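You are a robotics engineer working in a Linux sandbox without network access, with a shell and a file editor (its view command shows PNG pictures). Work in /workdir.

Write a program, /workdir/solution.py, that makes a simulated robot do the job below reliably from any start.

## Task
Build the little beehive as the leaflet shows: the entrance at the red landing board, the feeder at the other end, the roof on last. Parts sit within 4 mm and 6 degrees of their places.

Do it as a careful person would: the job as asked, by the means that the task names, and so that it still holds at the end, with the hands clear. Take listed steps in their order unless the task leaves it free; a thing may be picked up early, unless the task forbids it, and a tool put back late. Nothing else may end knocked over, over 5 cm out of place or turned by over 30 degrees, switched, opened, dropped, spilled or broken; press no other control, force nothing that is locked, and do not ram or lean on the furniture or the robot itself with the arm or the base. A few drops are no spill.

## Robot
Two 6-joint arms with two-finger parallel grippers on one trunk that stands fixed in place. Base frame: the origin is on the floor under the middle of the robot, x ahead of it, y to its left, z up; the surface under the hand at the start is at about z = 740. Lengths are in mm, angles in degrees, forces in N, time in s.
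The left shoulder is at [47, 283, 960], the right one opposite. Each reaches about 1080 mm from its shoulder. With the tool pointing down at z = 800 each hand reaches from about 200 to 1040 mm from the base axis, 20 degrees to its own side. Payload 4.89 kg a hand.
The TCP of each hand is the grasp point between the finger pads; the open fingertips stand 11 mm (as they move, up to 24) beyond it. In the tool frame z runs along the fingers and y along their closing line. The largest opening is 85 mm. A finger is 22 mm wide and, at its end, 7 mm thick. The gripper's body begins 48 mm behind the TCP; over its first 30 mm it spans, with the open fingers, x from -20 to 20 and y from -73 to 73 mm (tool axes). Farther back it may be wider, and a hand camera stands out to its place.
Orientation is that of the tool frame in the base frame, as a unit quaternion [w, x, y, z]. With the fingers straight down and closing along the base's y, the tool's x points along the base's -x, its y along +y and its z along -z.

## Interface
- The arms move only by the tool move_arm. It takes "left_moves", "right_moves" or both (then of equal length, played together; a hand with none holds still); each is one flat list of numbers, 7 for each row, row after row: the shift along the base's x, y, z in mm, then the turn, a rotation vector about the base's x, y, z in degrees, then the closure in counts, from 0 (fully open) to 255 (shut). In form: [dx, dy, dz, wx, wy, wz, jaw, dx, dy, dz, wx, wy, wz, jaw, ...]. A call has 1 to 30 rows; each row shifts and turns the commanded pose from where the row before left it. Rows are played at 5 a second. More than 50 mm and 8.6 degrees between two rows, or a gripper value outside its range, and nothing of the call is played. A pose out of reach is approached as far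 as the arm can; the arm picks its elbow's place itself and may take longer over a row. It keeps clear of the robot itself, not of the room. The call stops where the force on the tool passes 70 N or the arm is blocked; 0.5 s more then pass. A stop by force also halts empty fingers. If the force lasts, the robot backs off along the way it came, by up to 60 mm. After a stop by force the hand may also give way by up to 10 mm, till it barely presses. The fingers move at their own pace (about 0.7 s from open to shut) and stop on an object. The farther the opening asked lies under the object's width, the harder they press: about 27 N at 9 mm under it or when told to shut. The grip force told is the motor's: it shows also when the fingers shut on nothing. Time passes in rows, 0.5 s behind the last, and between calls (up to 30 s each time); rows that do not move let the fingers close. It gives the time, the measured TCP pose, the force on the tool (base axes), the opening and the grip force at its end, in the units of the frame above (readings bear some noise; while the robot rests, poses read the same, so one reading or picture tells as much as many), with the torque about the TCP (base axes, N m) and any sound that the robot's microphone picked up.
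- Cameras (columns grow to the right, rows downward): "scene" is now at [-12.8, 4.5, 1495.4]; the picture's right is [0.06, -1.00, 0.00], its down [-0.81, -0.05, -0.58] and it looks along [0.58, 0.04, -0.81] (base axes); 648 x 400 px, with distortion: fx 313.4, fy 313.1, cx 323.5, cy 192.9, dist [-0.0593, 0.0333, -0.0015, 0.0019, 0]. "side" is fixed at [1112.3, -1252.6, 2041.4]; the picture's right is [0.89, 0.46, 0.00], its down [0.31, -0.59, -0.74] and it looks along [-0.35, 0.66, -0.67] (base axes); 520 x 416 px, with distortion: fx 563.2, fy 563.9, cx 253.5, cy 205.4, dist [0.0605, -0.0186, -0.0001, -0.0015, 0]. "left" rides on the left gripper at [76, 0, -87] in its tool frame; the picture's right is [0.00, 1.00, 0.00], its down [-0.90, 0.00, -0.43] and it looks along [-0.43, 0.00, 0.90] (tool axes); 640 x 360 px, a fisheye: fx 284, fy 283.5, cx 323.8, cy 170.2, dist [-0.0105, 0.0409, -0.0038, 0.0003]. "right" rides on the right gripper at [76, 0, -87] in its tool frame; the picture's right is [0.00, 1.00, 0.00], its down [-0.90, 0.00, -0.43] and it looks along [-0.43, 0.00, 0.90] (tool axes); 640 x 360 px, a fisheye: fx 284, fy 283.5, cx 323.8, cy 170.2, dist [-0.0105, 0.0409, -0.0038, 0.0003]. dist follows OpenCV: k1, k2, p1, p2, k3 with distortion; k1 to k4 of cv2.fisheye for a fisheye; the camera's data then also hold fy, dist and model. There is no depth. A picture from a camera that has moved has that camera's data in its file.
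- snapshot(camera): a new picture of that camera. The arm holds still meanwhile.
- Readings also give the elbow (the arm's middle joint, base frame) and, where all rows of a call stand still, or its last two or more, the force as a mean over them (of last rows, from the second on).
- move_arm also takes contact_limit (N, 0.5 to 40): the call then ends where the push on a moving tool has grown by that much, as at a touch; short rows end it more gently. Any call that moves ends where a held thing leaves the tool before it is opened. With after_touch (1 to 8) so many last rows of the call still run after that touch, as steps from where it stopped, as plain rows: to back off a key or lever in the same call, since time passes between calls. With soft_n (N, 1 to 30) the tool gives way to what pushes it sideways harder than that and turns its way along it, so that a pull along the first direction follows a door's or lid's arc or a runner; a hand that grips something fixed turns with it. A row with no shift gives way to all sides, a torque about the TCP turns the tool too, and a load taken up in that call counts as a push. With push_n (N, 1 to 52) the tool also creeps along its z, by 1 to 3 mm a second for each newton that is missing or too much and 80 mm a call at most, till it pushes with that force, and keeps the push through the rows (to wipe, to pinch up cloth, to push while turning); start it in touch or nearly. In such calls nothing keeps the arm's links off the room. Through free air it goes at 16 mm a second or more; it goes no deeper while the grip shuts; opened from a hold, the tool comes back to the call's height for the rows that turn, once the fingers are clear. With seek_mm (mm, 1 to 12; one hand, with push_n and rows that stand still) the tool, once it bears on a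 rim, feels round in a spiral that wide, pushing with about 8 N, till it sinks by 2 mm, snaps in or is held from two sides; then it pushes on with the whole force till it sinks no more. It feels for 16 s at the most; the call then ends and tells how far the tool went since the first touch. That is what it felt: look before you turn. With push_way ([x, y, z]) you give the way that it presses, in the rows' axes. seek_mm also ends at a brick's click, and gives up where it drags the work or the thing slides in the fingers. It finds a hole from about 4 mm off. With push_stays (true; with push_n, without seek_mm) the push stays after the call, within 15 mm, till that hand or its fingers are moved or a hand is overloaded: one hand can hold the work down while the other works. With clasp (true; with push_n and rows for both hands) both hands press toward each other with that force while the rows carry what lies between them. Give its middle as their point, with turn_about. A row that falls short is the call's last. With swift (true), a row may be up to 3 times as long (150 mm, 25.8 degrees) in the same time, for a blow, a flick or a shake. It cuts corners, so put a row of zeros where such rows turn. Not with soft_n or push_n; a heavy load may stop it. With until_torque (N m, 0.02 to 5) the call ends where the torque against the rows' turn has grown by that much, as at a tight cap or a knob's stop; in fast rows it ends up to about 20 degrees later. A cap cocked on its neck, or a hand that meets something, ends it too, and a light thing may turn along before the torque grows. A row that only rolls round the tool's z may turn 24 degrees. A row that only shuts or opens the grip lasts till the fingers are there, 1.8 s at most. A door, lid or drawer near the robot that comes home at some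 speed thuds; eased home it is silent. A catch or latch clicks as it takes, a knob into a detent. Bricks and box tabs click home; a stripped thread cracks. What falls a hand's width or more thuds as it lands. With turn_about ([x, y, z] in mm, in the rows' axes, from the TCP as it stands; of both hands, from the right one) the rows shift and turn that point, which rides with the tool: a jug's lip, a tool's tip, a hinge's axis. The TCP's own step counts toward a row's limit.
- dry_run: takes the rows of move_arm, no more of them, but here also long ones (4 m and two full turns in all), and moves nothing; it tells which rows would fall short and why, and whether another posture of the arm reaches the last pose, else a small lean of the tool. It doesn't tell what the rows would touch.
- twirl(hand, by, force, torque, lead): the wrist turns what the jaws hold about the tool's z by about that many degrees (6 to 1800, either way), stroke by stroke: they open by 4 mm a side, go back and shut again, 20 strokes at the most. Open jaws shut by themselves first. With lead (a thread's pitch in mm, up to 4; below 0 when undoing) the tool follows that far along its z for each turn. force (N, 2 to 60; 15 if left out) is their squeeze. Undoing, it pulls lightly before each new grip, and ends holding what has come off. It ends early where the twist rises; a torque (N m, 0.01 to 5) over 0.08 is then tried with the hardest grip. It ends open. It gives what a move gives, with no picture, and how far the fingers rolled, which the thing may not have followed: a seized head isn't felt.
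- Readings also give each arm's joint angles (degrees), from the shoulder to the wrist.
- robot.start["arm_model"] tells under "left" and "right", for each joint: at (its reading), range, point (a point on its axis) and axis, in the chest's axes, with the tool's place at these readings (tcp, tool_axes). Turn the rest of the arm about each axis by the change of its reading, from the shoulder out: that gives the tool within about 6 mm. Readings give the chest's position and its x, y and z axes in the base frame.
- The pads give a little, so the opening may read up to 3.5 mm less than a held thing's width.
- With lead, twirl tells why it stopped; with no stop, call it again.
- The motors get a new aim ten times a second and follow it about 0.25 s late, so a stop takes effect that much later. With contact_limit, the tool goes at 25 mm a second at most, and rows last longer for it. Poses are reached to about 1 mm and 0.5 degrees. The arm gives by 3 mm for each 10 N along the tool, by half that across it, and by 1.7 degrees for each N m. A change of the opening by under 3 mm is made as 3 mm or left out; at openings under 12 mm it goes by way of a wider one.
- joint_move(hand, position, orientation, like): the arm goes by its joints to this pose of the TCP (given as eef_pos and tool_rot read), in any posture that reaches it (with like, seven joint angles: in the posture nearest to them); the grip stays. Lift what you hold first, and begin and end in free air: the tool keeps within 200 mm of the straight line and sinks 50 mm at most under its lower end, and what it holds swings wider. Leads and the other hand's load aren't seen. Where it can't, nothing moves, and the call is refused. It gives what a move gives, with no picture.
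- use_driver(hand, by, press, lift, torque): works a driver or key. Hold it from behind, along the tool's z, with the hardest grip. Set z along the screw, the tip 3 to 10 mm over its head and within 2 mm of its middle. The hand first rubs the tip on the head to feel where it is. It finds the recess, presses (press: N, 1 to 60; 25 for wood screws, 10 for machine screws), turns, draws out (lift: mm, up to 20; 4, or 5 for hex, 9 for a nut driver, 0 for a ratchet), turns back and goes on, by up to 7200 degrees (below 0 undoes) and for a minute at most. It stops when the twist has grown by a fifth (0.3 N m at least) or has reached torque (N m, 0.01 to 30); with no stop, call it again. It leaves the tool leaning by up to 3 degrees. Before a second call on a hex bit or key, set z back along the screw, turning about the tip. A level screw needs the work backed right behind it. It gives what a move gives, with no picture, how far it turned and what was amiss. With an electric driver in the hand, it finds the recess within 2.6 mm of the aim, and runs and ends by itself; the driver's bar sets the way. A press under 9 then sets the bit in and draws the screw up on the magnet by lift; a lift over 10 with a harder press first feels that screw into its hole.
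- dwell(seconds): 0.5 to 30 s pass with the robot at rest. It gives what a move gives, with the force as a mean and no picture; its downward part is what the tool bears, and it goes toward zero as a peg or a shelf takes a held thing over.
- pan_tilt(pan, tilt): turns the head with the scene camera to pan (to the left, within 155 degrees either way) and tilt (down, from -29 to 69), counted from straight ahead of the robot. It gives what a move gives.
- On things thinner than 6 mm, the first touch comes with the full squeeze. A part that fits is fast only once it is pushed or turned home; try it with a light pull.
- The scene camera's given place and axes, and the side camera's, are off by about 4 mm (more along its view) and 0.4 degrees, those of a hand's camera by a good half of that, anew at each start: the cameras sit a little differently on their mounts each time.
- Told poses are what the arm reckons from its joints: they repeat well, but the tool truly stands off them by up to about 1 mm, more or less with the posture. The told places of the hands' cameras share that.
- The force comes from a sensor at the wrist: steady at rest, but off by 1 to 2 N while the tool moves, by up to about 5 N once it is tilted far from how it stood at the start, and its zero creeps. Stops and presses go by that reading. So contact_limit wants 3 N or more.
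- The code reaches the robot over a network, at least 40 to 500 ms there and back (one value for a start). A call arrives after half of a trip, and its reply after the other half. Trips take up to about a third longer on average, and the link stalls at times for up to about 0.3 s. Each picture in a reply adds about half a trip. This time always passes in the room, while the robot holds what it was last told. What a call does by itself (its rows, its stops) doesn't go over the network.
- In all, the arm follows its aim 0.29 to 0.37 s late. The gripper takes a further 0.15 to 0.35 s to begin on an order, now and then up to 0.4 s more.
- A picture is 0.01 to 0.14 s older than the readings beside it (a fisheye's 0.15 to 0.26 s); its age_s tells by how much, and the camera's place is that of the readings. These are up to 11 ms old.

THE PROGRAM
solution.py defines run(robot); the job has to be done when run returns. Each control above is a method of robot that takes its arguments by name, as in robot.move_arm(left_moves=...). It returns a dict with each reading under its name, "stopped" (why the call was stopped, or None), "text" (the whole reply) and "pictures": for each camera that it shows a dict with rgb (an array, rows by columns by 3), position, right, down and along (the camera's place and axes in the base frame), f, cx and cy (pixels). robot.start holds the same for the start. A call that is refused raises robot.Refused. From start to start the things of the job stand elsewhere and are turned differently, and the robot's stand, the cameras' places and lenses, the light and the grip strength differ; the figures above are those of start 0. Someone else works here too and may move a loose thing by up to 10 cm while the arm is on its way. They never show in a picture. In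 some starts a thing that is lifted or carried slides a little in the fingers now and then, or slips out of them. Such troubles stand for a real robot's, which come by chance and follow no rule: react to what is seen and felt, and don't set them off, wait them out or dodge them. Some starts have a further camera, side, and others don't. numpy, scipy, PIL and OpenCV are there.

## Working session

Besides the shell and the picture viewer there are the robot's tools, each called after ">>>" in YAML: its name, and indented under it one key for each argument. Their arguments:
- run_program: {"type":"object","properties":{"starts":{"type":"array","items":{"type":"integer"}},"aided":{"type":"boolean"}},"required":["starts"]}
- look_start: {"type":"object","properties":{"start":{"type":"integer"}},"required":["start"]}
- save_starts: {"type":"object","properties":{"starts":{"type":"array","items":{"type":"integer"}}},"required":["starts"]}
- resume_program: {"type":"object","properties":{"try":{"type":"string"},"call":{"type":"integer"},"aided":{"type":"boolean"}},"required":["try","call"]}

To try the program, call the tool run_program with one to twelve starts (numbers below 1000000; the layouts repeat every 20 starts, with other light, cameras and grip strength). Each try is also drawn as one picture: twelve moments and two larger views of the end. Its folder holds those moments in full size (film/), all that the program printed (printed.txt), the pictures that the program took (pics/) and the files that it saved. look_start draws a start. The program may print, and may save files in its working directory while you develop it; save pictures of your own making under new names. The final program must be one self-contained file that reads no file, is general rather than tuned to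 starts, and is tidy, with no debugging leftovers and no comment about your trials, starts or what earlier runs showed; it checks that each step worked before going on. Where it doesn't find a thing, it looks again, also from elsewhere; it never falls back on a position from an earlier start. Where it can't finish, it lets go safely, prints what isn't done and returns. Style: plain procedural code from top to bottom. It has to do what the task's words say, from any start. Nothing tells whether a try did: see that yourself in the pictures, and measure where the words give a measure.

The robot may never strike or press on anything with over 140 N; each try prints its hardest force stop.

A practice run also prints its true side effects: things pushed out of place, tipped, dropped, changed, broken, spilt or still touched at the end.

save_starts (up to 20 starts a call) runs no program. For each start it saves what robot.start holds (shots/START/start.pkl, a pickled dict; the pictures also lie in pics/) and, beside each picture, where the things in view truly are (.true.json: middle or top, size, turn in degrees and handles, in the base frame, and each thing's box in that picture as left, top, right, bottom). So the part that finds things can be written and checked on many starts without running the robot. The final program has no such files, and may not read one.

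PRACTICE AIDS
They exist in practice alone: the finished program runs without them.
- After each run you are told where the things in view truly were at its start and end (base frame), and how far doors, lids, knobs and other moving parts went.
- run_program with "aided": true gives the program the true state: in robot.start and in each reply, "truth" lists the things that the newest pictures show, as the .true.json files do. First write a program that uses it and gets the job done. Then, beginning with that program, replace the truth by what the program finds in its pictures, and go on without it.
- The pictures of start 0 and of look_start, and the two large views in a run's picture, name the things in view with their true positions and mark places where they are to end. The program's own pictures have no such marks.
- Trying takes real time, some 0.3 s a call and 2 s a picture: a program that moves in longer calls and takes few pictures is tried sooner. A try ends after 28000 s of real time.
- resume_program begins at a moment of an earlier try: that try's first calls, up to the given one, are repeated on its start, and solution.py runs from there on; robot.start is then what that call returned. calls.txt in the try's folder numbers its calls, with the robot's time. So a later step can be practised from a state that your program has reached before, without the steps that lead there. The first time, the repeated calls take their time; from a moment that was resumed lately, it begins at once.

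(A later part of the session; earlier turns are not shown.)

```bash
cd /workdir && cat src/00_head.py src/10_geometry.py src/20_models.py src/30_camera.py
```

```text
"""Builds the little beehive of the leaflet.

The robot surveys the bench with its hand cameras, calibrates them on the floor board and
then fits the parts in the leaflet's order. Each part is found by its colour and outline,
measured again in the fingers, lowered under a force limit and checked in a picture.
Poses are 4 x 4 matrices in the base frame; lengths are in mm, angles in degrees.
"""
from itertools import product

import cv2
import numpy as np
from scipy.spatial.transform import Rotation, Slerp


# ---------------------------------------------------------------- geometry

def vec(*values):
    return np.array(values, float)


def unit(v):
    return v / np.linalg.norm(v)


def shift(x=0.0, y=0.0, z=0.0):
    pose = np.eye(4)
    pose[:3, 3] = x, y, z
    return pose


def turn(x=0.0, y=0.0, z=0.0):
    """The pose that turns by this rotation vector, in degrees."""
    pose = np.eye(4)
    pose[:3, :3] = cv2.Rodrigues(np.radians(vec(x, y, z)))[0]
    return pose


def inv(pose):
    return np.linalg.inv(pose)


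def apply(pose, points):
    return np.asarray(points, float) @ pose[:3, :3].T + pose[:3, 3]


def nudge(step):
    """The pose of a small step: three shifts in mm, three turns in degrees."""
    return shift(*step[:3]) @ turn(*step[3:])


def step_of(pose):
    return np.r_[pose[:3, 3], Rotation.from_matrix(pose[:3, :3]).as_rotvec(degrees=True)]


def distance(pose, other):
    return np.linalg.norm(pose[:3, 3] - other[:3, 3])


def yaw_of(pose):
    return np.degrees(np.arctan2(pose[1, 0], pose[0, 0]))


def lean_of(pose):
    return np.degrees(np.arccos(np.clip(pose[2, 2], -1, 1)))


def upright(pose):
    return shift(*pose[:3, 3]) @ turn(z=yaw_of(pose))


def wrap(angle):
    return (angle + 180) % 360 - 180


def box(x0, x1, y0, y1, z0, z1):
    return [sorted((x0, x1)), sorted((y0, y1)), sorted((z0, z1))]


def slab(width, depth, z0, z1, x=0.0, y=0.0):
    return box(x - width / 2, x + width / 2, y - depth / 2, y + depth / 2, z0, z1)


def depth_outside(boxes, points):
    """How far each point lies from the nearest box; below 0 inside one."""
    gap = np.maximum(boxes[:, :, 0] - points[:, None], points[:, None] - boxes[:, :, 1])
    return (np.linalg.norm(np.maximum(gap, 0), axis=2) + np.minimum(gap.max(2), 0)).min(1)


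def first_hit(boxes, starts, rays):
    """How far each ray goes until it enters a box; infinite if it meets none."""
    rays = np.where(np.abs(rays) < 1e-9, 1e-9, rays)[..., None, :]
    near = (boxes[:, :, 0] + 0.1 - starts[..., None, :]) / rays
    far = (boxes[:, :, 1] - 0.1 - starts[..., None, :]) / rays
    enter = np.maximum(np.minimum(near, far).max(-1), 0)
    return np.where(enter < np.maximum(near, far).min(-1), enter, np.inf).min(-1)


def separation(pose, boxes, other_pose, other_boxes, sweep):
    """The least gap between two sets of boxes while the first moves by the sweep; below 0 if they overlap."""
    own, other = pose[:3, :3].T, other_pose[:3, :3].T
    axes = np.vstack([own, other, np.cross(np.vstack([own, sweep])[:, None], np.vstack([own, other])).reshape(-1, 3)])
    length = np.linalg.norm(axes, axis=1)
    axes = (axes[length > 0.02] / length[length > 0.02, None]).T
    middles = (apply(pose, boxes.mean(2)) + sweep / 2) @ axes
    radii = np.ptp(boxes, axis=2) @ np.abs(own @ axes) / 2 + np.abs(sweep @ axes) / 2
    other_middles = apply(other_pose, other_boxes.mean(2)) @ axes
    other_radii = np.ptp(other_boxes, axis=2) @ np.abs(other @ axes) / 2
    return (np.abs(middles[:, None] - other_middles) - radii[:, None] - other_radii).max(2).min()


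def line(a, b, spacing=2.5):
    """Rows of point and direction along a straight edge."""
    a, b = vec(*a), vec(*b)
    length = np.linalg.norm(b - a)
    count = int(np.clip(round(length / spacing), 1, 8 + length / 8))
    along = (np.arange(count) + 0.5) / count
    if length > 6:
        along = (1 + along * (length - 2)) / length
    return np.c_[a + along[:, None] * (b - a), np.tile((b - a) / length, (count, 1))]


def outline(width, depth, z, x=0.0, y=0.0, spacing=2.5):
    corners = [(x + i * width / 2, y + j * depth / 2, z) for i, j in ((1, 1), (-1, 1), (-1, -1), (1, -1))]
    return np.vstack([line(corners[i - 1], corners[i], spacing) for i in range(4)])


def circle(radius, z, x=0.0, y=0.0):
    a = np.linspace(0, 2 * np.pi, int(8 + 2 * radius), endpoint=False)
    return np.c_[x + radius * np.cos(a), y + radius * np.sin(a), z + 0 * a, -np.sin(a), np.cos(a), 0 * a]


def box_edges(boxes):
    """Samples of the convex edges of a union of boxes."""
    found = []
    for limits in boxes:
        for axis in range(3):
            a, b = (axis + 1) % 3, (axis + 2) % 3
            for i, j in ((0, 0), (0, 1), (1, 0), (1, 1)):
                ends = limits.T.copy()
                ends[:, a], ends[:, b] = limits[a, i], limits[b, j]
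                edge = line(*ends)
                filled = 0
                for da, db in ((1, 1), (1, -1), (-1, 1), (-1, -1)):
                    probe = edge[:, :3].copy()
                    probe[:, a] += 0.2 * da
                    probe[:, b] += 0.2 * db
                    filled = filled + (depth_outside(boxes, probe) <= 0)
                found.append(edge[filled == 1])
    return np.vstack(found)


def disc(radius, z0, z1):
    """Boxes that together come close to an upright cylinder."""
    return [slab(2 * radius * a, 2 * radius * b, z0, z1) for a, b in ((0.97, 0.45), (0.77, 0.77), (0.45, 0.97))]


def shape(boxes, marks=(), plain=()):
    """A model: boxes with their edges, further edges (marks), and boxes without edges (plain)."""
    edges = box_edges(np.array(boxes, float)) if len(boxes) else np.zeros((0, 6))
    return {"boxes": np.array([*boxes, *plain], float), "edges": np.vstack([edges, *marks])}


# ---------------------------------------------------------------- the kit and the hand
# The hive's frame lies on the floor board, midway between the mortises, x toward the entrance.
# Each part's frame lies at the middle of its foot, x along its length and z up.

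FLOOR_HEIGHT = 24.0
HALF_LENGTH, HALF_WIDTH = 118.0, 67.0  # from the hive's middle to a post's
WALL_HEIGHT = 110.0
NOTCHES = (-90.0, -54.0, -18.0, 18.0, 54.0, 90.0)
NOTCH_DEPTH = 9.5
CORNERS = ((1, 1), (-1, 1), (-1, -1), (1, -1))
MORTISES = [outline(14.6, 14.6, 0, i * HALF_LENGTH, j * HALF_WIDTH, 1.5) for i, j in CORNERS]

RAILS = [box(s * 20, s * 32, -15, -11, 0, 32) for s in (-1, 1)] + [box(s * 26, s * 32, -11, -5, 0, 32) for s in (-1, 1)]
NOTCH_EDGES = [line((x0, y, z0), (x1, y, z1)) for y in (-5, 5)
               for x0, z0, x1, z1 in ((-17, 0, -17, 11), (-17, 11, 17, 11), (17, 11, 17, 0))]
FRAME_BARS = [slab(144, 16, 83, 92), slab(102, 12, 0, 6)] + [slab(7, 15, 6, 83, s * 47.5) for s in (-1, 1)]
CORK_RIMS = [circle(18.9, 21.2), circle(18.9, 8.8), circle(13, 0)]
END_WALL_RACK, SIDE_WALL_RACK = ([slab(length, 46, -8, 0)] + [slab(16, 8, 0, 24, i * peg, j * 10) for i, j in CORNERS]
                                 for length, peg in ((140, 46), (278, 97)))
POST_SLOTS = (-33.0, -91.0, -149.0, -207.0)  # from the slide's holder

MODELS = {
    "floor": shape([], MORTISES + [outline(305.5, 174, 0, 14.75), outline(26.5, 169, 0, 153.1)],
                   [slab(305.5, 174, -FLOOR_HEIGHT, 0, 14.75)]),
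    "landing board": shape([slab(26.5, 169, -1, 0)]),
    "post": shape([box(-8, 14, -8, 14, 0, 110), box(-14, -8, 5.5, 14, 0, 110), box(5.5, 14, -14, -8, 0, 110),
                   box(-14, -5.5, -14, -5.5, 0, 110)], plain=[slab(14, 14, -16, 0), slab(7, 7, 110, 119)]),
    "post's ends": shape([slab(14, 14, -16, 0)], [circle(4, 119)], [slab(28, 28, 0, 110)]),
    "side wall": shape([slab(219, 10, 0, WALL_HEIGHT - NOTCH_DEPTH)]
                       + [slab(18.3, 10, 0, WALL_HEIGHT, x) for x in (-72, -36, 0, 36, 72)]
                       + [box(s * 98.8, s * 109.5, -5, 5, 0, WALL_HEIGHT) for s in (-1, 1)]),
    "plain wall": shape([slab(117, 10, 0, WALL_HEIGHT)]),
    "entrance wall": shape([slab(117, 10, 11, WALL_HEIGHT)]
                           + [box(s * 17, s * 58.5, -5, 5, 0, 11) for s in (-1, 1)] + RAILS),
    "rails": shape(RAILS, plain=[slab(117, 10, 0, WALL_HEIGHT)]),
    "notch": shape([], NOTCH_EDGES, [slab(117, 10, 11, WALL_HEIGHT)]),
    "slide": shape([slab(50, 4.5, 0, 46), box(-7, 7, -19.5, -2, 26.5, 46)]),
    "feeder": shape([slab(102, 3, 0, 94, 0, s * 10.5) for s in (-1, 1)] + [slab(3, 24, 0, 94, s * 49.5) for s in (-1, 1)]
                    + [slab(102, 24, 0, 3)] + [box(s * 51, s * 72, -8, 8, 85, 94) for s in (-1, 1)]),
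    "frame": shape(FRAME_BARS[:1], plain=FRAME_BARS[1:] + [slab(89, 2, 6, 83)]),
    "lying frame": shape(FRAME_BARS),
    "crown board": shape([slab(264, 162, 0, 8)] + [slab(264, 8, 8, 24, 0, s * 77) for s in (-1, 1)]
                         + [slab(8, 162, 8, 24, s * 128) for s in (-1, 1)]
                         + [slab(14, 146, 8, 24, s * 52) for s in (-1, 1)], [circle(15.2, 8)]),
    "cork": shape([], CORK_RIMS[:2], disc(18, 9, 21) + disc(14, 0, 9)),
    "lying cork": shape([], CORK_RIMS, disc(18, 9, 21) + disc(14, 0, 9)),
    "roof": shape([slab(281.5, 179.5, 30.5, 36.5), slab(120, 20, 36.5, 58.5)]
                  + [slab(281.5, 7, 0, 30.5, 0, s * 86.25) for s in (-1, 1)]
                  + [slab(7, 165.5, 0, 30.5, s * 137.25) for s in (-1, 1)], [outline(267.5, 165.5, 30.5)]),
    "post rack": shape([box(s * 3, s * 11, -24, 24, 0, 20) for s in (-1, 1)],
                       [outline(14.6, 14.6, 0, x, 0, 1.5) for x in POST_SLOTS] + [outline(261, 48, 0, -102.5)],
                       [slab(261, 48, -18, 0, -102.5)]),
    "rack": shape([]),
    "leaflet": shape([slab(421, 2, 0, 297)]),
    "leaflet's foot": shape([], [line((-210, -1, 0), (210, -1, 0))], [slab(421, 2, 0, 30)]),
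    "shoulder": shape([], plain=[box(-200, 60, -60, 60, -60, 250)]),
    "joint": shape([], plain=disc(55, -55, 55)),
    "table": shape([], plain=[slab(3000, 3000, -40, 0)]),
}

# For each kind of part: how many there are, its colour, the heights of its foot over the table in its rack
# or standing free, and the rack's boxes around it.
KINDS = {
    "post": (4, "wood", (18,), []),
    "plain wall": (1, "yellow", (8,), END_WALL_RACK),
    "entrance wall": (1, "yellow", (8,), END_WALL_RACK),
    "side wall": (2, "blue", (8,), SIDE_WALL_RACK),
    "frame": (5, "wood", (14,), [slab(10, 108, -14, 91, s * 67) for s in (-1, 1)]),
    "feeder": (1, "green", (12, 0), []),
    "crown board": (1, "wood", (0,), []),
    "roof": (1, "grey and blue", (0,), []),
    "cork": (1, "wood", (0,), []),
    "slide": (1, "red", (18,), []),
}

HAND_BODY = ([box(-20, 20, -40, 40, -95, -54), box(-57, -30, -20, 20, -114, -70)] + disc(40, -200, -82)
             + disc(55, -300, -190))
HAND_CAMERA = [box(58, 94, -16, 16, -106, -72), box(30, 70, -12, 12, -114, -94)]


def tip_reach(opening):
    """How far the fingertips stand beyond the TCP at this opening."""
    swing = 5.8 + opening / 2
    return -32.6 + np.sqrt(57.0 ** 2 - (swing - 12.0) ** 2)


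def finger_boxes(opening):
    half, tip = opening / 2, tip_reach(opening)
    boxes = []
    for s in (-1, 1):
        boxes += [box(-11, 11, s * half, s * (half + 7.5), tip - 37.5, tip),
                  box(-11, 11, s * half, s * (half + 14), tip - 50, tip - 6.5),
                  box(-14, 14, s * half, s * (half + 32), tip - 55, tip - 36)]
        for part in np.linspace(0, 0.75, 4):
            inner = max(half * (1 - part - 0.25), min(half, 8))
            outer = (half + 32) + (part + 0.25) * (max(half + 32, 66) - half - 32)
            low = tip - 52
            boxes.append(box(-20, 20, s * inner, s * outer, low + (-75 - low) * (part + 0.25), low + (-75 - low) * part))
    return boxes


def hand_boxes(opening):
    return np.array(finger_boxes(opening) + HAND_BODY + HAND_CAMERA, float)


# ---------------------------------------------------------------- cameras

CAMERA_ON_TOOL = shift(75.7, 0, -87) @ turn(z=90) @ turn(x=-25.5)
MOUNT = {"left": np.eye(4), "right": np.eye(4), "scene": np.eye(4)}  # corrections of the told camera poses
GAINS = {"left": np.ones(3), "right": np.ones(3), "scene": np.ones(3)}  # corrections of the cameras' colour casts


def make_view(camera, picture, tcp=None, opening=85.0):
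    """A picture made ready for measuring. A hand camera is placed by its tool, whose position is tcp."""
    axes = np.array([picture["right"], picture["down"], picture["along"]], float).T
    told, tool = shift(*picture["position"]), None
    told[:3, :3] = Rotation.from_matrix(axes).as_matrix()
    if tcp is not None:
        tool = told @ inv(CAMERA_ON_TOOL)
        tool[:3, 3] = tcp
        told = tool @ CAMERA_ON_TOOL
    rgb = cv2.GaussianBlur(picture["rgb"].astype(np.float32) / 255, (0, 0), 0.7)
    return {"camera": camera, "told": told, "tool": tool, "opening": opening, "rgb": rgb,
            "lab": cv2.cvtColor(rgb, cv2.COLOR_RGB2Lab) * np.float32([1, 1.3, 1.3]),
            "unclaimed": np.ones(rgb.shape[:2], np.float32),
            "focal": vec(picture["f"], picture.get("fy", picture["f"])),
            "centre": vec(picture["cx"], picture["cy"]),
            "dist": vec(*picture["dist"]), "fisheye": picture["model"] == "fisheye"}


def eye_of(view):
    return view["told"] @ MOUNT[view["camera"]]


def to_pixels(view, points):
    """The pixels of points given in the camera's own frame."""
    k = view["dist"]
    if view["fisheye"]:
        radius = np.hypot(points[..., 0], points[..., 1]) + 1e-9
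        angle = np.arctan2(radius, points[..., 2])
        a2 = np.minimum(angle, 1.5) ** 2
        flat = points[..., :2] * (angle * (1 + a2 * (k[0] + a2 * (k[1] + a2 * (k[2] + a2 * k[3])))) / radius)[..., None]
    else:
        x, y = (points[..., i] / np.maximum(points[..., 2], 1.0) for i in (0, 1))
        r2 = np.minimum(x * x + y * y, 3.0)
        radial = 1 + r2 * (k[0] + r2 * (k[1] + r2 * k[4]))
        flat = np.stack([x * radial + 2 * k[2] * x * y + k[3] * (r2 + 2 * x * x),
                         y * radial + 2 * k[3] * x * y + k[2] * (r2 + 2 * y * y)], -1)
    return flat * view["focal"] + view["centre"]


def project(view, points):
    return to_pixels(view, apply(inv(eye_of(view)), points))


def in_picture(view, pixels, margin=4):
    size = vec(*view["rgb"].shape[1::-1])
    inside = ((pixels > margin) & (pixels < size - 1 - margin)).all(-1)
    if view["fisheye"]:
        inside &= np.linalg.norm(pixels - view["centre"], axis=-1) < 1.06 * view["focal"][0]
    return inside


def sample(image, pixels):
    maps = pixels.astype(np.float32)
    return cv2.remap(image, maps[..., 0], maps[..., 1], cv2.INTER_LINEAR)
```

```bash
cd /workdir && cat src/40_fit.py src/50_find.py
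```

```text
# ---------------------------------------------------------------- fitting models to the edges in pictures
# A thing is a dict with its kind, its model and its pose; while "hand" is set, the pose is in that tool's frame.

CHANCE = 0.27  # the support that an edge sample finds by chance


def model_of(kind, toppled):
    """Some parts show more of their edges once they have toppled."""
    return MODELS.get("lying " + kind, MODELS[kind]) if toppled else MODELS[kind]


def make_thing(kind, pose):
    return {"kind": kind, "model": model_of(kind, lean_of(pose) > 25), "pose": pose, "hand": None}


def pose_in(view, thing):
    return view["tool"] @ thing["pose"] if thing["hand"] else thing["pose"]


def hidden(view, points, things):
    """Which points the things or the hand's own fingers hide in this view."""
    eye = eye_of(view)[:3, 3]
    solids = [(pose_in(view, t), t["model"]["boxes"]) for t in things if t["hand"] in (None, view["camera"])]
    if view["tool"] is not None:
        fingers = np.array(finger_boxes(view["opening"]) + HAND_BODY[:1] + HAND_BODY[2:5], float)
        solids.append((view["tool"], fingers + vec(-0.7, 0.7)))
    length = np.linalg.norm(points - eye, axis=1)
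    rays, covered = (points - eye) / length[:, None], np.zeros(len(points), bool)
    for pose, boxes in solids:
        start, turned = apply(inv(pose), eye), rays @ pose[:3, :3]
        bounds = np.array([[boxes[:, :, 0].min(0), boxes[:, :, 1].max(0)]]).transpose(0, 2, 1)
        near = ~covered & (first_hit(bounds, start, turned) < length)
        covered[near] = first_hit(boxes, start, turned[near]) < length[near]
    return covered


def edge_profiles(view, thing, others, reach):
    """The thing's visible edge samples, with the picture's edge strength across each of them."""
    pose, edges = pose_in(view, thing), thing["model"]["edges"]
    points = apply(pose, edges[:, :3])
    pixels = project(view, points)
    along = project(view, points + edges[:, 3:] @ pose[:3, :3].T) - pixels
    scale = view["focal"][0] / np.linalg.norm(points - eye_of(view)[:3, 3], axis=1)
    keep = in_picture(view, pixels) & (np.linalg.norm(along, axis=1) > 0.25 * scale)
    keep[keep] = ~hidden(view, points[keep], [thing] + [t for t in others if t is not thing])
    if keep.sum() < 3:
        return None
    pixels, along = pixels[keep], along[keep] / np.linalg.norm(along[keep], axis=1, keepdims=True)
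    normal = along[:, ::-1] * vec(-1, 1)
    across = np.arange(-reach - 1, reach + 1.1, 0.5)
    track = pixels[:, None] + across[None, :, None] * normal[:, None]
    colours = sum(sample(view["lab"], track + slip * along[:, None]) for slip in (-1.5, 0, 1.5)) / 3
    strength = np.linalg.norm(colours[:, 2:] - colours[:, :-2], axis=2)
    return {"view": view, "thing": thing, "local": edges[keep, :3], "axis": np.abs(edges[keep, 3:]).argmax(1),
            "pixels": pixels, "normal": normal, "across": across[1:-1], "strength": strength,
            "scale": scale[keep], "unclaimed": sample(view["unclaimed"], track[:, 2:-2])}


def edge_peaks(seen):
    """The sub-pixel places and the weights of the maxima of edge strength."""
    strength = seen["strength"]
    before, middle, after = strength[:, :-2], strength[:, 1:-1], strength[:, 2:]
    is_peak = (middle > before) & (middle >= after)
    bend = np.minimum(before - 2 * middle + after, -1e-6)
    seen["place"] = seen["across"][1:-1] + np.where(is_peak, 0.25 * (before - after) / bend, 0)
    seen["weight"] = is_peak * seen["unclaimed"] * middle ** 2 / (middle ** 2 + 2.0 ** 2) * middle / (middle + 4)


def edge_offsets(seen, pose, eye):
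    pixels = to_pixels(seen["view"], apply(inv(eye) @ pose, seen["local"]))
    return ((pixels - seen["pixels"]) * seen["normal"]).sum(1)


def offset_slopes(seen, pivot=None):
    """How the edge samples move across their edges for a step of the thing about a pivot, or else of the camera."""
    pose, eye = pose_in(seen["view"], seen["thing"]), eye_of(seen["view"])
    steps = [nudge(0.05 * row) for row in np.eye(6)]
    if pivot is None:
        return np.stack([edge_offsets(seen, pose, eye @ s) for s in steps], 1) / 0.05
    return np.stack([edge_offsets(seen, pose @ pivot @ s @ inv(pivot), eye) for s in steps], 1) / 0.05


def pull(seen, offsets, width):
    """For each sample, the way to its likeliest edge and the trust in it."""
    miss = seen["place"] - offsets[:, None]
    liking = seen["weight"] * np.exp(-0.5 * (miss / width) ** 2)
    best = liking.argmax(1)[:, None]
    return np.take_along_axis(miss, best, 1)[:, 0], np.take_along_axis(liking, best, 1)[:, 0]


def search_step(seens, spread, pivot):
    """The step, within about the spread, that lays the most samples on edges."""
    rng = np.random.default_rng(1)
    slopes = np.vstack([offset_slopes(s, pivot) for s in seens])
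    place, weight = (np.vstack([s[key] for s in seens]) for key in ("place", "weight"))
    chosen = rng.permutation(len(slopes))[:500]
    slopes, place, weight = slopes[chosen], place[chosen], weight[chosen]
    across = seens[0]["across"]
    steps, rows = np.zeros((1, 6)), np.arange(len(slopes))
    for width, size, count in ((2.0, 1.0, 3000), (1.5, 0.3, 1500), (1.0, 0.12, 1000), (0.8, 0.05, 600)):
        table = (weight[:, None] * np.exp(-0.5 * ((place[:, None] - across[None, :, None]) / width) ** 2)).max(2)
        table[:, [0, -1]] = 0
        parents = steps[rng.integers(len(steps), size=count)]
        steps = np.vstack([steps, parents + rng.normal(size=(count, 6)) * spread * size])
        cells = np.clip(np.rint((steps @ slopes.T - across[0]) * 2).astype(int), 0, len(across) - 1)
        score = table[rows, cells].mean(1) - 0.004 * ((steps / spread) ** 2).sum(1)
        steps = steps[np.argsort(-score)[:max(1, count // 60)]]
    return steps[0]


def gather(views, thing, others, reach):
    seens = [s for s in (edge_profiles(view, thing, others, reach) for view in views) if s]
    for seen in seens:
        edge_peaks(seen)
    return seens


def refine(step, so_far, spread, terms, width):
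    """Improves a step that draws samples onto their edges. The terms pair what was seen with its slopes; the spread
    holds the step, added to the way gone so far, back."""
    for _ in range(5):
        lhs, rhs = np.diag(spread ** -2), -(so_far + step) / spread ** 2
        for seen, slope in terms:
            miss, trust = pull(seen, slope @ step, width)
            lhs, rhs = lhs + (slope.T * trust) @ slope, rhs + (slope.T * trust) @ miss
        step = step + np.linalg.solve(lhs, rhs)
    return step


def fit(thing, views, spread, others=(), pivot=np.eye(4), search=True):
    """Moves the thing's pose onto the edges in the views. The spread tells how far off it may be, along and
    about the axes of the pivot, a frame on the thing. Gives for each visible sample how well it lies on an edge."""
    spread = np.maximum(vec(*spread), 1e-3)
    first = thing["pose"] @ pivot
    seens = gather(views, thing, others, 4)
    if seens and search:
        slopes = np.vstack([offset_slopes(s, pivot) for s in seens])
        reach = int(np.clip(2.5 * np.percentile(np.linalg.norm(slopes * spread, axis=1), 90), 4, 40))
        thing["pose"] = first @ nudge(search_step(gather(views, thing, others, reach), spread, pivot)) @ inv(pivot)
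    for width in (1.5, 1.0, 0.8):
        terms = [(seen, offset_slopes(seen, pivot)) for seen in gather(views, thing, others, 4)]
        if not terms:
            return np.zeros(1)
        step = refine(np.zeros(6), step_of(inv(first) @ thing["pose"] @ pivot), spread, terms, width)
        thing["pose"] = thing["pose"] @ pivot @ nudge(step) @ inv(pivot)
    return np.concatenate([pull(seen, slope @ step, 0.8)[1] for seen, slope in terms])


def claim_edges(view, things):
    """Marks the edges in the view that these things account for, so that they count for nothing else."""
    for thing in things:
        model = MODELS.get("lying " + thing["kind"], thing["model"])
        for seen in gather([view], dict(thing, model=model), things, 4) if thing["hand"] in (None, view["camera"]) else ():
            miss, trust = pull(seen, np.zeros(len(seen["pixels"])), 1.5)
            middles = seen["pixels"] + miss[:, None] * seen["normal"]
            halves = seen["normal"][:, ::-1] * vec(-1, 1) * 4 * seen["scale"][:, None]
            strokes = np.stack([middles - halves, middles + halves], 1)[trust > 0.35]
            cv2.polylines(view["unclaimed"], np.int32(8 * strokes), False, 0, 2, shift=3)
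    return view


def calibrate(hand, views, thing):
    """Fits the mount of the hand's camera and the thing's pose together. Each view may have a slight error of its own."""
    spread = np.r_[np.repeat([5, 0.5], 3), 10, 10, 10, 0.05, 0.05, 5, np.tile(np.repeat([0.3, 0.02], 3), len(views))]
    errors = np.zeros(6 * len(views))
    for width in (3.0, 2.0, 1.5, 1.0, 0.8, 0.8):
        terms = []
        for k, view in enumerate(views):
            for seen in gather([view], thing, (), 8):
                slope = np.zeros((len(seen["local"]), 2 + len(views), 6))
                slope[:, 0] = slope[:, 2 + k] = offset_slopes(seen)
                slope[:, 1] = offset_slopes(seen, np.eye(4))
                terms.append((seen, slope.reshape(len(slope), -1)))
        so_far = np.r_[step_of(MOUNT[hand]), np.zeros(6 + len(errors))]
        step = refine(np.r_[np.zeros(12), errors], so_far, spread, terms, width)
        MOUNT[hand] = MOUNT[hand] @ nudge(step[:6])
        thing["pose"], errors = thing["pose"] @ nudge(step[6:12]), step[12:]


# ---------------------------------------------------------------- finding things by colour

COLOURS = {  # ranges of hue, saturation and value; further ranges are for glare and for shade
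    "red": [((-20, 14), (0.52, 2), (0.12, 2))],
    "wood": [((21, 42), (0.28, 0.76), (0.3, 2)), ((21, 62), (0.08, 0.5), (0.9, 2)), ((30, 42), (0.45, 0.76), (0.14, 2))],
    "yellow": [((38.5, 62), (0.55, 2), (0.3, 2)), ((44, 64), (0.33, 2), (0.88, 2)), ((37, 62), (0.74, 2), (0.14, 2))],
    "green": [((95, 165), (0.39, 2), (0.08, 2)), ((106, 165), (0.28, 2), (0.08, 2))],
    "blue": [((180, 230), (0.24, 2), (0.12, 2))],
    "grey and blue": [((-90, 400), (-1, 0.3), (0.3, 2)), ((180, 230), (0.24, 2), (0.12, 2))],
    "white": [((-90, 400), (-1, 0.22), (0.3, 2))],
}
FLOOR_COLOUR = vec(0.71, 0.52, 0.32)
CELL = 2.5  # the pitch of the search grid


def colour_mask(view, colour):
    """For each pixel, from 0 to 1, how well it has this colour."""
    if colour not in view:
        hsv = cv2.cvtColor(view["rgb"] * np.float32(GAINS[view["camera"]]), cv2.COLOR_RGB2HSV)
        hsv[..., 0] = (hsv[..., 0] + 60) % 360 - 60
        softness = np.float32([4, 0.08, 0.1])
        within = [np.minimum(hsv - r[:, 0], r[:, 1] - hsv) / softness for r in np.float32(COLOURS[colour])]
        view[colour] = np.clip(0.5 + np.min(within, 3).max(0), 0, 1)
    return view[colour]


def clear_mask(view):
    """1 for the pixels that show the room, 0 for the lens's border and the hand's own fingers."""
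    if "clear" not in view:
        rows, columns = np.indices(view["rgb"].shape[:2])
        view["clear"] = in_picture(view, np.stack([columns, rows], -1), 1).astype(np.float32)
        if view["tool"] is not None:
            for limits in finger_boxes(view["opening"]) + HAND_BODY[:1]:
                pixels = project(view, apply(view["tool"], box_edges(np.array([limits]) + vec(-2, 2))[:, :3]))
                cv2.fillConvexPoly(view["clear"], cv2.convexHull(pixels.astype(np.int32)), 0)
    return view["clear"]


def balance_colours(views, floor):
    """Sets the gains of the views' camera so that the floor board has its own colour and is not darker."""
    points, colours = apply(floor["pose"], outline(160, 80, 0)[:, :3]), []
    for view in views:
        pixels = project(view, points)[None]
        colours.extend(sample(view["rgb"], pixels)[sample(clear_mask(view), pixels) > 0.9])
    if colours:
        gains = FLOOR_COLOUR / np.maximum(np.median(colours, 0), 0.05)
        GAINS[views[0]["camera"]] = gains / min(1, gains.mean())


def level_maps(views, colour, xs, ys, heights):
    """Maps of a level grid at each height, as means over the views: the colour's share, and the edges' doubled
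    direction as a complex number."""
    shares, directions = (np.zeros((len(heights), len(xs), len(ys)), kind) for kind in (np.float32, np.complex64))
    for share, direction, z in zip(shares, directions, heights):
        grid, count = np.stack(np.broadcast_arrays(xs[:, None], ys, z), -1), 0.7
        for view in views:
            pixels = project(view, grid)
            clear = cv2.erode(sample(clear_mask(view), pixels), None)
            lab = sample(view["lab"], pixels)
            dx, dy = (cv2.Sobel(lab, -1, *order, scale=0.25) for order in ((0, 1), (1, 0)))
            xx, yy, xy = (np.einsum("ijk,ijk->ij", a, b) for a, b in ((dx, dx), (dy, dy), (dx, dy)))
            share += clear * sample(colour_mask(view, colour), pixels)
            direction += clear * cv2.erode(sample(view["unclaimed"], pixels), None) * (yy - xx - 2j * xy) / (xx + yy + 8.0 ** 2)
            count = count + clear
        share /= count
        direction /= count
    return shares, directions


def top_template(model, rest, depth):
    """Points on the upper faces of a model in this resting pose and samples of its upper edges, down to that depth."""
    corners, up, rng = apply(rest, corners_of(model["boxes"])), rest[2, :3], np.random.default_rng(1)
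    top = corners[:, 2].max()
    points = np.c_[rng.uniform(corners.min(0), corners.max(0), (400, 3))[:, :2], np.full(400, top)]
    points[:, 2] -= first_hit(model["boxes"], apply(inv(rest), points), -up)
    edges = model["edges"][np.isinf(first_hit(model["boxes"] + vec(-0.5, 0.5), model["edges"][:, :3] + 2 * up, up))]
    edges = np.c_[apply(rest, edges[:, :3]), edges[:, 3:] @ rest[:3, :3].T]
    edges = edges[(edges[:, 2] > top - depth) & (np.abs(edges[:, 5]) < 0.7)]
    return points[points[:, 2] > top - depth][:40], rng.permutation(edges)[:80]


def best_places(inner, edges, heights, shares, directions, border, count):
    """The scores, cells and yaws at which a template best suits the maps. A few of its points weed out most places."""
    points, (_, length, width) = np.vstack([inner, edges[:, :3]]), shares.shape
    level, flat = np.abs(points[:, 2:] - heights).argmin(1), points[:, 0] + 1j * points[:, 1]
    stride, margin = (1, 7) if np.abs(flat).max() < 100 else (2, 21)
    likely = cv2.dilate((shares[np.unique(level)].max(0) > 0.45).astype(np.uint8), np.ones((margin, margin)))
    i, j = border + stride * np.array(np.nonzero(likely[border:-border:stride, border:-border:stride]))
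    places, best, yaws = i * width + j, np.zeros(len(i)), np.zeros(len(i))
    for yaw in np.arange(0, 360, min(10, 220 / np.abs(flat).max())):
        turned = np.round(flat * np.exp(1j * np.radians(yaw)) / CELL)
        cells = ((level * length + turned.real) * width + turned.imag).astype(int)
        weights = np.exp(-2j * (np.arctan2(edges[:, 4], edges[:, 3]) + np.radians(yaw))).astype(np.complex64)
        kept = np.arange(len(i))
        for every in (8, 3, 1):
            share = shares.take(cells[:len(inner):every, None] + places[kept]).mean(0)
            kept, share = kept[share > 0.3], share[share > 0.3]
            score = share * (weights[::every] @ directions.take(cells[len(inner)::every, None] + places[kept])).real
            order = np.argsort(-score)[:20 + len(kept) // every]
            kept, score = kept[order], score[order] / len(edges)
        yaws[kept[score > best[kept]]] = yaw
        best[kept] = np.maximum(best[kept], score)
    found = []
    while len(found) < count and best.max(initial=0) > 0.04:
        k = best.argmax()
        found.append((best[k], i[k], j[k], yaws[k]))
        local = apply(turn(z=-yaws[k]), np.c_[i - i[k], j - j[k], 0 * i] * CELL)
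        best[(np.abs(local[:, :2]) < np.abs(points[:, :2]).max(0) + 12).all(1)] = 0
    return found


def proposals(views, model, colour, rests, area, count, depth=30):
    """For each resting pose, the poses within the area that best suit the colour and the outline, with their scores."""
    templates = [top_template(model, rest, depth) for rest in rests]
    points = np.vstack([rows[:, :3] for template in templates for rows in template])
    heights, border = 3 * np.unique(np.round(points[:, 2] / 3)), int(np.hypot(*points[:, :2].T).max() / CELL) + 3
    xs, ys = (np.arange(low - border * CELL, high + border * CELL, CELL) for low, high in area[:2])
    maps = level_maps(views, colour, xs, ys, area[2] + heights)
    return [[(score, shift(xs[i], ys[j], area[2]) @ turn(z=yaw) @ rest)
             for score, i, j, yaw in best_places(*template, heights, *maps, border, count)]
            for rest, template in zip(rests, templates)]
```

```bash
cd /workdir && cat src/55_identify.py src/60_motion.py
```

```text
# ---------------------------------------------------------------- telling the parts apart

def centre_of(model):
    return (model["boxes"][:, :, 0].min(0) + model["boxes"][:, :, 1].max(0)) / 2


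def middle_of(thing):
    return apply(thing["pose"], centre_of(thing["model"]))


def corners_of(boxes):
    return np.vstack([boxes[:, (0, 1, 2), (i, j, k)] for i in (0, 1) for j in (0, 1) for k in (0, 1)])


def lying(kind, attitude):
    """The pose in which a part with this attitude just touches the table, its middle over the origin."""
    corners = apply(attitude, corners_of(MODELS[kind]["boxes"]))
    x, y, _ = apply(attitude, centre_of(MODELS[kind]))
    return shift(-x, -y, -corners[:, 2].min()) @ attitude


def colour_share(thing, colour, views, others):
    """How much of what the views show of the thing's faces has its colour."""
    boxes, rng = thing["model"]["boxes"], np.random.default_rng(1)
    if thing["kind"] == "frame":  # only its top bar is sure to show no comb
        boxes = boxes[:1]
    chosen = rng.choice(boxes, 150, p=np.ptp(boxes, axis=2).prod(1) / np.ptp(boxes, axis=2).prod(1).sum())
    inside = rng.uniform(chosen[:, :, 0], chosen[:, :, 1])
    total, count = 0.0, 5.0
    for view in views:
        points = apply(pose_in(view, thing), inside)
        pixels = project(view, points)[None]
        shown = sample(clear_mask(view), pixels)[0] > 0.9
        shown[shown] = ~hidden(view, points[shown], [t for t in others if t is not thing and t["kind"] != "table"])
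        total, count = total + sample(colour_mask(view, colour), pixels)[0, shown].sum(), count + shown.sum()
    return total / count


def measure(thing, views, spread, others):
    """Fits a thing that stands still; the spread is in its place, height, lean and yaw. Gives its support."""
    place, height, lean, yaw = spread
    if thing["kind"] == "cork" and abs(thing["pose"][2, 2]) > 0.9:
        yaw = 0.01
    pivot = inv(thing["pose"]) @ shift(*middle_of(thing)) @ turn(z=yaw_of(thing["pose"]))
    support = fit(thing, views, (place, place, height, lean, lean, yaw), others, pivot)
    share = colour_share(thing, KINDS[thing["kind"]][1], views, others)
    thing["match"] = support.mean() * min(1.0, share / 0.6) * min(1.0, len(support) / 20)
    return support


def nearest_views(views, point, count):
    """The views that show this point from closest by."""
    def remoteness(view):
        shown = sample(clear_mask(view), project(view, point)[None, None])[0, 0]
        return np.linalg.norm(eye_of(view)[:3, 3] - point) + 500 * (1 - shown)
    return sorted(views, key=remoteness)[:count]


def evidence_for(detail, pose, views, others):
    """How much more edge the views show of this detail of a part than chance would give."""
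    return (fit(make_thing(detail, pose), views, (0.5, 0.5, 0.5, 0, 0, 0), others, search=False) - CHANCE).sum()


def weakest_support(thing, views, others):
    """The support of the thing's edges along whichever of its three axes has the least."""
    totals, counts = np.zeros(3), np.full(3, 3.0)
    for seen in gather(views, thing, others, 4):
        totals += np.bincount(seen["axis"], pull(seen, np.zeros(len(seen["axis"])), 0.8)[1], 3)
        counts += np.bincount(seen["axis"], minlength=3)
    return (totals / counts).min()


def about_middle(rotation):
    """The pose that turns a post or a wall about its middle."""
    return shift(z=WALL_HEIGHT / 2) @ rotation @ shift(z=-WALL_HEIGHT / 2)


def end_wall_at(pose, views, others, fallen):
    """The end wall at this pose, told by the entrance's rails and notch, which also show its way round. The plain
    wall looks the same upside down; if it has toppled, its foot is taken to be the rim that is nearer to its rack."""
    flips = (0, 180) if fallen else (0,)
    poses = [pose @ about_middle(turn(y=flip)) @ turn(z=yaw) for flip in flips for yaw in (0, 180)]
    rails = [evidence_for("rails", pose, views, others) for pose in poses]
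    notch = [evidence_for("notch", pose, views, others) if 45 < lean_of(pose) < 135 else 0 for pose in poses]
    if max(rails) > 25 or max(notch) > 0:
        return make_thing("entrance wall", poses[np.argmax(np.add(rails, notch))])
    racks = [other["pose"] @ shift(z=-20) for other in others if other.get("holds") == "plain wall"]
    return make_thing("plain wall", min(poses, key=lambda pose: sum(distance(pose, rack) for rack in racks) + pose[2, 3]))


def identify(kind, pose, views, others, fallen=False):
    """The part at about this pose, turned as the views show it: a post by its grooves and its ends, a wall by
    its rims and sides. A part that has fallen may lean any way."""
    spread = (2, 3, 5, 4) if fallen or kind == "slide" else (2, 1.5, 0.3, 3)
    kind, turns = "plain wall" if kind == "entrance wall" else kind, [turn()]
    if kind == "post":
        turns = [turn(z=yaw) for yaw in (0, 90, 180, 270)]
    if "wall" in kind and fallen:
        turns = [turn(), about_middle(turn(y=90 if kind == "plain wall" else 180))]
    variants = [make_thing(kind, pose @ rotation) for rotation in turns]
    thing = max(variants, key=lambda variant: (measure(variant, views, spread, others) - CHANCE).sum())
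    if kind == "post" and fallen:  # a wooden rim looks much like a post, but its edges all run one way
        thing["match"] *= min(1.0, weakest_support(thing, views, others) / 0.15)
        thing["match"] *= min(1.0, colour_share(thing, "wood", views, others) / 0.85)
    if kind == "post" and lean_of(thing["pose"]) > 45:
        thing["pose"] = max(thing["pose"], thing["pose"] @ about_middle(turn(*(180 * unit(vec(1, 1, 0))))),
                            key=lambda pose: evidence_for("post's ends", pose, views, others))
    if kind == "plain wall":
        thing.update(end_wall_at(thing["pose"], views, others, fallen))
    return thing


def is_plausible(thing, others, fallen):
    """False if the thing would lie deep in another, or hang in the air. One that has fallen may have pushed loose
    things aside, but must not be mistaken for one of its own colour."""
    def tolerance(kind):
        is_pushed = fallen and kind in KINDS and KINDS[kind][1] != KINDS[thing["kind"]][1]
        return np.inf if "rack" in kind else 12 if kind in ("leaflet", "table") else 9 if is_pushed else 4

    pose, boxes = thing["pose"], thing["model"]["boxes"]
    return (all(clearance(pose, boxes, [other]) > -tolerance(other["kind"]) for other in others)
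            and clearance(pose, boxes, others) < 20)


def rests_of(kind, fallen):
    """The poses in which a part may stand or lie. After a fall it may lean any way, and lie on something."""
    rests = [shift(z=height) for height in KINDS[kind][2]]
    if kind == "slide":
        rests += [lying(kind, turn(x=tilt)) for tilt in (56.6, 38, 20)]
    if fallen:
        for along in (0,) if kind in ("post", "cork") else range(-90, 91, 15):
            for across in np.linspace(0, 180, 1 + round(12 * np.cos(np.radians(along)))):
                rest = lying(kind, turn(y=along) @ turn(x=across))
                is_level = np.abs(rest[2, :3]).max() > 0.92
                rests += [shift(z=height) @ rest for height in range(0, 170 if is_level else 40, 16)]
    return rests


def find(kind, views, area, others, count=1, fallen=False):
    """Up to so many parts of a kind in the area that are none of the other things."""
    sought, guesses, found = "plain wall" if kind == "entrance wall" else kind, [], []
    model, depth = model_of(sought, fallen), 300 if fallen else 30
    for best in proposals(views, model, KINDS[kind][1], rests_of(sought, fallen), area, count + 6, depth):
        plausible = [(score, pose) for score, pose in best if is_plausible(make_thing(sought, pose), others, fallen)]
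        guesses += plausible[:count + 1]
    candidates = [identify(sought, pose, nearest_views(views, apply(pose, centre_of(MODELS[kind])), 5), others, fallen)
                  for _, pose in sorted(guesses, key=lambda guess: -guess[0])[:60]]
    for thing in sorted(candidates, key=lambda thing: -thing["match"]):
        if (thing["kind"] == kind or fallen) and thing["match"] > 0.25 and is_plausible(thing, others + found, fallen):
            found.append(thing)
    return found[:count]


def find_leaflet(views, area, others):
    """The leaflet, which leans back from the robot, as a list of one or none."""
    found, feet = [], proposals(views, MODELS["leaflet's foot"], "white", [shift(z=3) @ turn(x=-30)], area, 5)[0]
    for (_, pose), aside in product(feet, (-44, -22, 0, 22, 44)):
        facing = upright(pose) @ turn(z=180 * (pose[:2, 1] @ pose[:2, 3] < 0))
        leaflet = make_thing("leaflet", facing @ shift(aside) @ turn(x=-30))
        support = fit(leaflet, views, (6, 3, 2, 1, 0.1, 1), others).mean()
        found.append(dict(leaflet, match=support * colour_share(leaflet, "white", views, others)))
    return [leaflet for leaflet in sorted(found, key=lambda leaflet: -leaflet["match"])[:1] if leaflet["match"] > 0.15]


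def racks_of(parts, table):
    """The racks, as boxes around the parts that stand in them."""
    racks = []
    for part in parts:
        _, _, heights, boxes = KINDS[part["kind"]]
        if boxes and abs(part["pose"][2, 3] - table - heights[0]) < 4:
            racks.append(dict(make_thing("rack", upright(part["pose"])), model=shape([], plain=boxes), holds=part["kind"]))
    return racks


def find_post_rack(posts, views, others):
    """The rack of the posts, with the slide's holder at one end, as a list of one or none."""
    racks = [make_thing("post rack", upright(post["pose"]) @ shift(-x)) for post in posts[:1] for x in POST_SLOTS]
    for rack in racks:
        rack["match"] = fit(rack, nearest_views(views, rack["pose"][:3, 3], 5), (1, 1, 0.5, 0.01, 0.01, 1), others).mean()
    return sorted(racks, key=lambda rack: -rack["match"])[:1]


# ---------------------------------------------------------------- moving the arms

HANDS = ("left", "right")
DOWN = turn(y=180)  # fingers down, the camera toward the robot
WIDEST = 85.3
STATE = {}  # the robot, its last reading, the openings last asked for, the hive and the hand at work
THINGS = []  # all that is known to be on the bench or in a hand


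def call(name, **arguments):
    """Uses a control of the robot. Gives the reason if it was stopped or refused."""
    try:
        STATE["reading"] = getattr(STATE["robot"], name)(**arguments)
    except STATE["robot"].Refused as refusal:
        return str(refusal) or "refused"
    return STATE["reading"]["stopped"]


def tool_pose(hand):
    w, x, y, z = STATE["reading"][hand + "_tool_rot"]
    pose = shift(*STATE["reading"][hand + "_eef_pos"])
    pose[:3, :3] = Rotation.from_quat([x, y, z, w]).as_matrix()
    return pose


def grip_width(hand):
    return STATE["reading"][hand + "_grip_width"]


def arm_posture(hand, joints):
    """The tool's pose, and the joints' points and axes, at these joint angles."""
    model, chest = STATE["robot"].start["arm_model"][hand], STATE["chest"]
    pose, points, axes = chest, [], []
    for angle, at, point, axis in zip(joints, model["at"], np.array(model["point"]), np.array(model["axis"])):
        points.append(apply(pose, point))
        axes.append(pose[:3, :3] @ axis)
        pose = pose @ shift(*point) @ turn(*(axis * (angle - at))) @ shift(*-point)
    tool = shift(*model["tcp"])
    tool[:3, :3] = Rotation.from_matrix(np.transpose(model["tool_axes"])).as_matrix()
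    return pose @ tool, np.array(points), np.array(axes)


def joints_for(hand, goal):
    """The joint angles that give this tool pose in the arm's usual posture, or None."""
    model = STATE["robot"].start["arm_model"][hand]
    joints = vec(*model["at"])
    for _ in range(25):
        tool, points, axes = arm_posture(hand, joints)
        miss = np.r_[goal[:3, 3] - tool[:3, 3], 300 * (goal[:3, 2] - tool[:3, 2])]
        if np.linalg.norm(miss) < 0.3:
            about = axes[-1] @ np.cross(tool[:3, 0], goal[:3, 0])
            joints[-1] = wrap(joints[-1] + np.degrees(np.arctan2(about, tool[:3, 0] @ goal[:3, 0])))
            return joints
        slopes = np.c_[np.cross(axes, tool[:3, 3] - points), 300 * np.cross(axes, tool[:3, 2])][:-1]
        step = np.degrees(np.linalg.solve(slopes @ slopes.T + 25 * np.eye(len(slopes)), slopes @ miss))
        joints[:-1] += step / max(1, np.abs(step).max() / 20)
    return None


def can_reach(hand, goal, obstacles=()):
    """True if the arm's joints allow this tool pose, and the obstacles leave its forearm and wrist room there."""
    joints = joints_for(hand, goal)
    if joints is None:
        return False
    low, high = np.transpose(STATE["robot"].start["arm_model"][hand]["range"])
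    low[-2], high[-2] = 15, 165  # a straight wrist would flip over
    elbow, *wrist = arm_posture(hand, joints)[1][-4:-1]
    links = [(elbow, wrist[0] - elbow), (wrist[0], wrist[1] - wrist[0])]
    return ((((joints > low + 1.5) & (joints < high - 1.5)) | (low == high)).all()
            and all(clearance(shift(*start), MODELS["joint"]["boxes"], obstacles, way) > 0 for start, way in links))


def route(hand, start, goal, step=40.0):
    """Poses along a straight line, eased at both ends. Large turns go the way that the wrist's range allows."""
    way, spin = goal[:3, 3] - start[:3, 3], step_of(goal @ inv(start))[3:]
    parts = np.linspace(0, 1, 41)
    turns = [turn(*(spin * part)) @ start for part in parts]
    first, last = (joints_for(hand, pose) if np.linalg.norm(spin) > 10 else None for pose in (start, goal))
    if first is not None and last is not None:
        turns = [arm_posture(hand, first + (last - first) * part)[0] for part in parts]
    turns = Rotation.from_matrix([pose[:3, :3] for pose in [start] + turns[1:-1] + [goal]])
    angle = np.degrees((turns[1:] * turns[:-1].inv()).magnitude()).max() * (len(parts) - 1)
    count = int(np.ceil(max(np.linalg.norm(way) / step, angle / 7.5, 1e-6)))
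    pace = np.r_[0.5, np.ones(count), 0.4] if count > 1 else np.ones(1)
    along = np.minimum(np.cumsum(pace) / pace.sum(), 1)
    poses = [shift(*(start[:3, 3] + way * part)) for part in along]
    for pose, axes in zip(poses, Slerp(parts, turns)(along).as_matrix()):
        pose[:3, :3] = axes
    return poses


def rows_through(hand, poses):
    """The argument of move_arm or dry_run that takes the tool from where it is through these poses."""
    jaw = np.clip(round(255 * (1 - STATE["opening"][hand] / WIDEST)), 0, 255)
    rows = [np.r_[after[:3, 3] - before[:3, 3], step_of(after @ inv(before))[3:], jaw]
            for before, after in zip([tool_pose(hand)] + poses, poses)]
    return {hand + "_moves": np.ravel(rows).tolist()}


def play(hand, poses, opening=None, **options):
    """Moves the tool through these poses, one for each row. Gives the reason if it didn't get there."""
    if opening is not None:
        STATE["opening"][hand] = opening
    for first in range(0, len(poses), 30):
        stretch = poses[first:first + 30]
        stopped = call("move_arm", **rows_through(hand, stretch), **options)
        if stopped or distance(tool_pose(hand), stretch[-1]) > 4:
            return stopped or "fell short"
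    return None


def move(hand, goals, step=40.0, rest=0, opening=None, **options):
    """Moves straight from goal to goal, then rests for so many rows."""
    poses = [tool_pose(hand)]
    for goal in goals:
        if np.abs(step_of(inv(poses[-1]) @ goal)).max() > 0.01:
            poses += route(hand, poses[-1], goal, step)
    return play(hand, poses[1:] + poses[-1:] * rest, opening, **options)


def set_jaws(hand, opening):
    move(hand, [], rest=4, opening=opening)


def held_by(hand):
    return next((thing for thing in THINGS if thing["hand"] == hand), None)


def clearance(pose, boxes, things, sweep=(0, 0, 0), enough=30.0):
    """The least gap between boxes at a pose, moving by the sweep, and the things that stand on the bench."""
    sweep, least = vec(*sweep), enough
    radius = np.linalg.norm(np.abs(boxes).max((0, 2))) + np.linalg.norm(sweep) / 2
    for thing in things:
        others, middle = thing["model"]["boxes"], apply(inv(thing["pose"]), [pose[:3, 3] + sweep / 2])
        if not thing["hand"] and depth_outside(others, middle)[0] < radius + least:
            least = min(least, separation(pose, boxes, thing["pose"], others, sweep))
    return least


def room_around(hand, pose, sweep=(0, 0, 0)):
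    """The least gap between the bench's things and the hand with its load."""
    gap, load = clearance(pose, hand_boxes(grip_width(hand)), THINGS, sweep), held_by(hand)
    return min(gap, clearance(pose @ load["pose"], load["model"]["boxes"], THINGS, sweep)) if load else gap


def at_height(pose, z):
    return shift(z=z - pose[2, 3]) @ pose


def cruising_height(hand, start, goal):
    """The height at which the hand and its load clear all that is known between these poses."""
    across = route(hand, start, goal, 25)
    for height in max(start[2, 3], goal[2, 3]) + np.arange(0, 300, 20):
        if all(room_around(hand, at_height(pose, height)) > 20 for pose in across):
            break
    return height


def shoulder_at(hand, pose):
    """The housing of the arm's shoulder with the tool at this pose, as a list of one or none."""
    joints = joints_for(hand, pose)
    if joints is None:
        return []
    inner, outer = arm_posture(hand, joints)[1][:2]
    return [make_thing("shoulder", shift(*outer) @ turn(z=np.degrees(np.arctan2(*(outer - inner)[1::-1]))))]


def way_out(hand, pose):
    """The stops from this pose to one from which the hand's load can rise past the arm's own shoulder."""
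    load, outer = held_by(hand), pose
    while load and clearance(outer @ load["pose"], load["model"]["boxes"], shoulder_at(hand, outer), (0, 0, 250)) < 30:
        outer = shift(20) @ outer
    if outer is pose:
        return [pose]
    height = cruising_height(hand, pose, outer)
    return [pose, at_height(pose, height), at_height(outer, height)]


def within_reach(hand, pose):
    """The pose, drawn toward the shoulder if the arm doesn't reach that far."""
    shoulder = apply(STATE["chest"], STATE["robot"].start["arm_model"][hand]["point"][0])
    inward = unit((shoulder - pose[:3, 3]) * vec(1, 1, 0))
    drawn = [shift(*(inward * way)) @ pose for way in range(0, 200, 20)]
    return next((nearer for nearer in drawn if can_reach(hand, nearer)), pose)


def travel(hand, goal, opening=None, rest=3):
    """Goes up, across and down to the goal, clear of all that is known."""
    first, last = way_out(hand, tool_pose(hand)), way_out(hand, goal)[::-1]
    height = cruising_height(hand, first[-1], last[0])
    across = [within_reach(hand, at_height(pose, height)) for pose in (first[-1], last[0])]
    return move(hand, first + across + last, 45, rest, opening)


def with_room(pose, boxes):
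    """The pose, raised as far as these boxes on it need to have room."""
    for up in range(0, 300, 15):
        if clearance(shift(z=up) @ pose, boxes, THINGS, (0, 0, 200)) > 4:
            break
    return shift(z=up) @ pose


def way_is_clear(hand, start, end):
    """Asks the robot whether the hand gets to the start and on to the end without meeting a limit or the robot itself."""
    poses, height = [tool_pose(hand)], max(start[2, 3], end[2, 3]) + 150
    for goal in (at_height(poses[0], height), at_height(start, height), start,
                 at_height(start, height), at_height(end, height), end):
        poses += route(hand, poses[-1], goal)[::-8][::-1]
    return "fall short" not in STATE["robot"].dry_run(**rows_through(hand, poses[1:]))["text"]


def look(hand):
    """A view from the camera of a hand at rest."""
    picture = STATE["robot"].snapshot(camera=hand)["pictures"][hand]
    return make_view(hand, picture, STATE["reading"][hand + "_eef_pos"], grip_width(hand))


def begin(robot):
    STATE.update(robot=robot, reading=robot.start, chest=shift(*robot.start["chest position"]), working=None,
                 opening={hand: WIDEST for hand in HANDS})
    THINGS.clear()
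    for camera in MOUNT:
        MOUNT[camera], GAINS[camera] = np.eye(4), np.ones(3)
```

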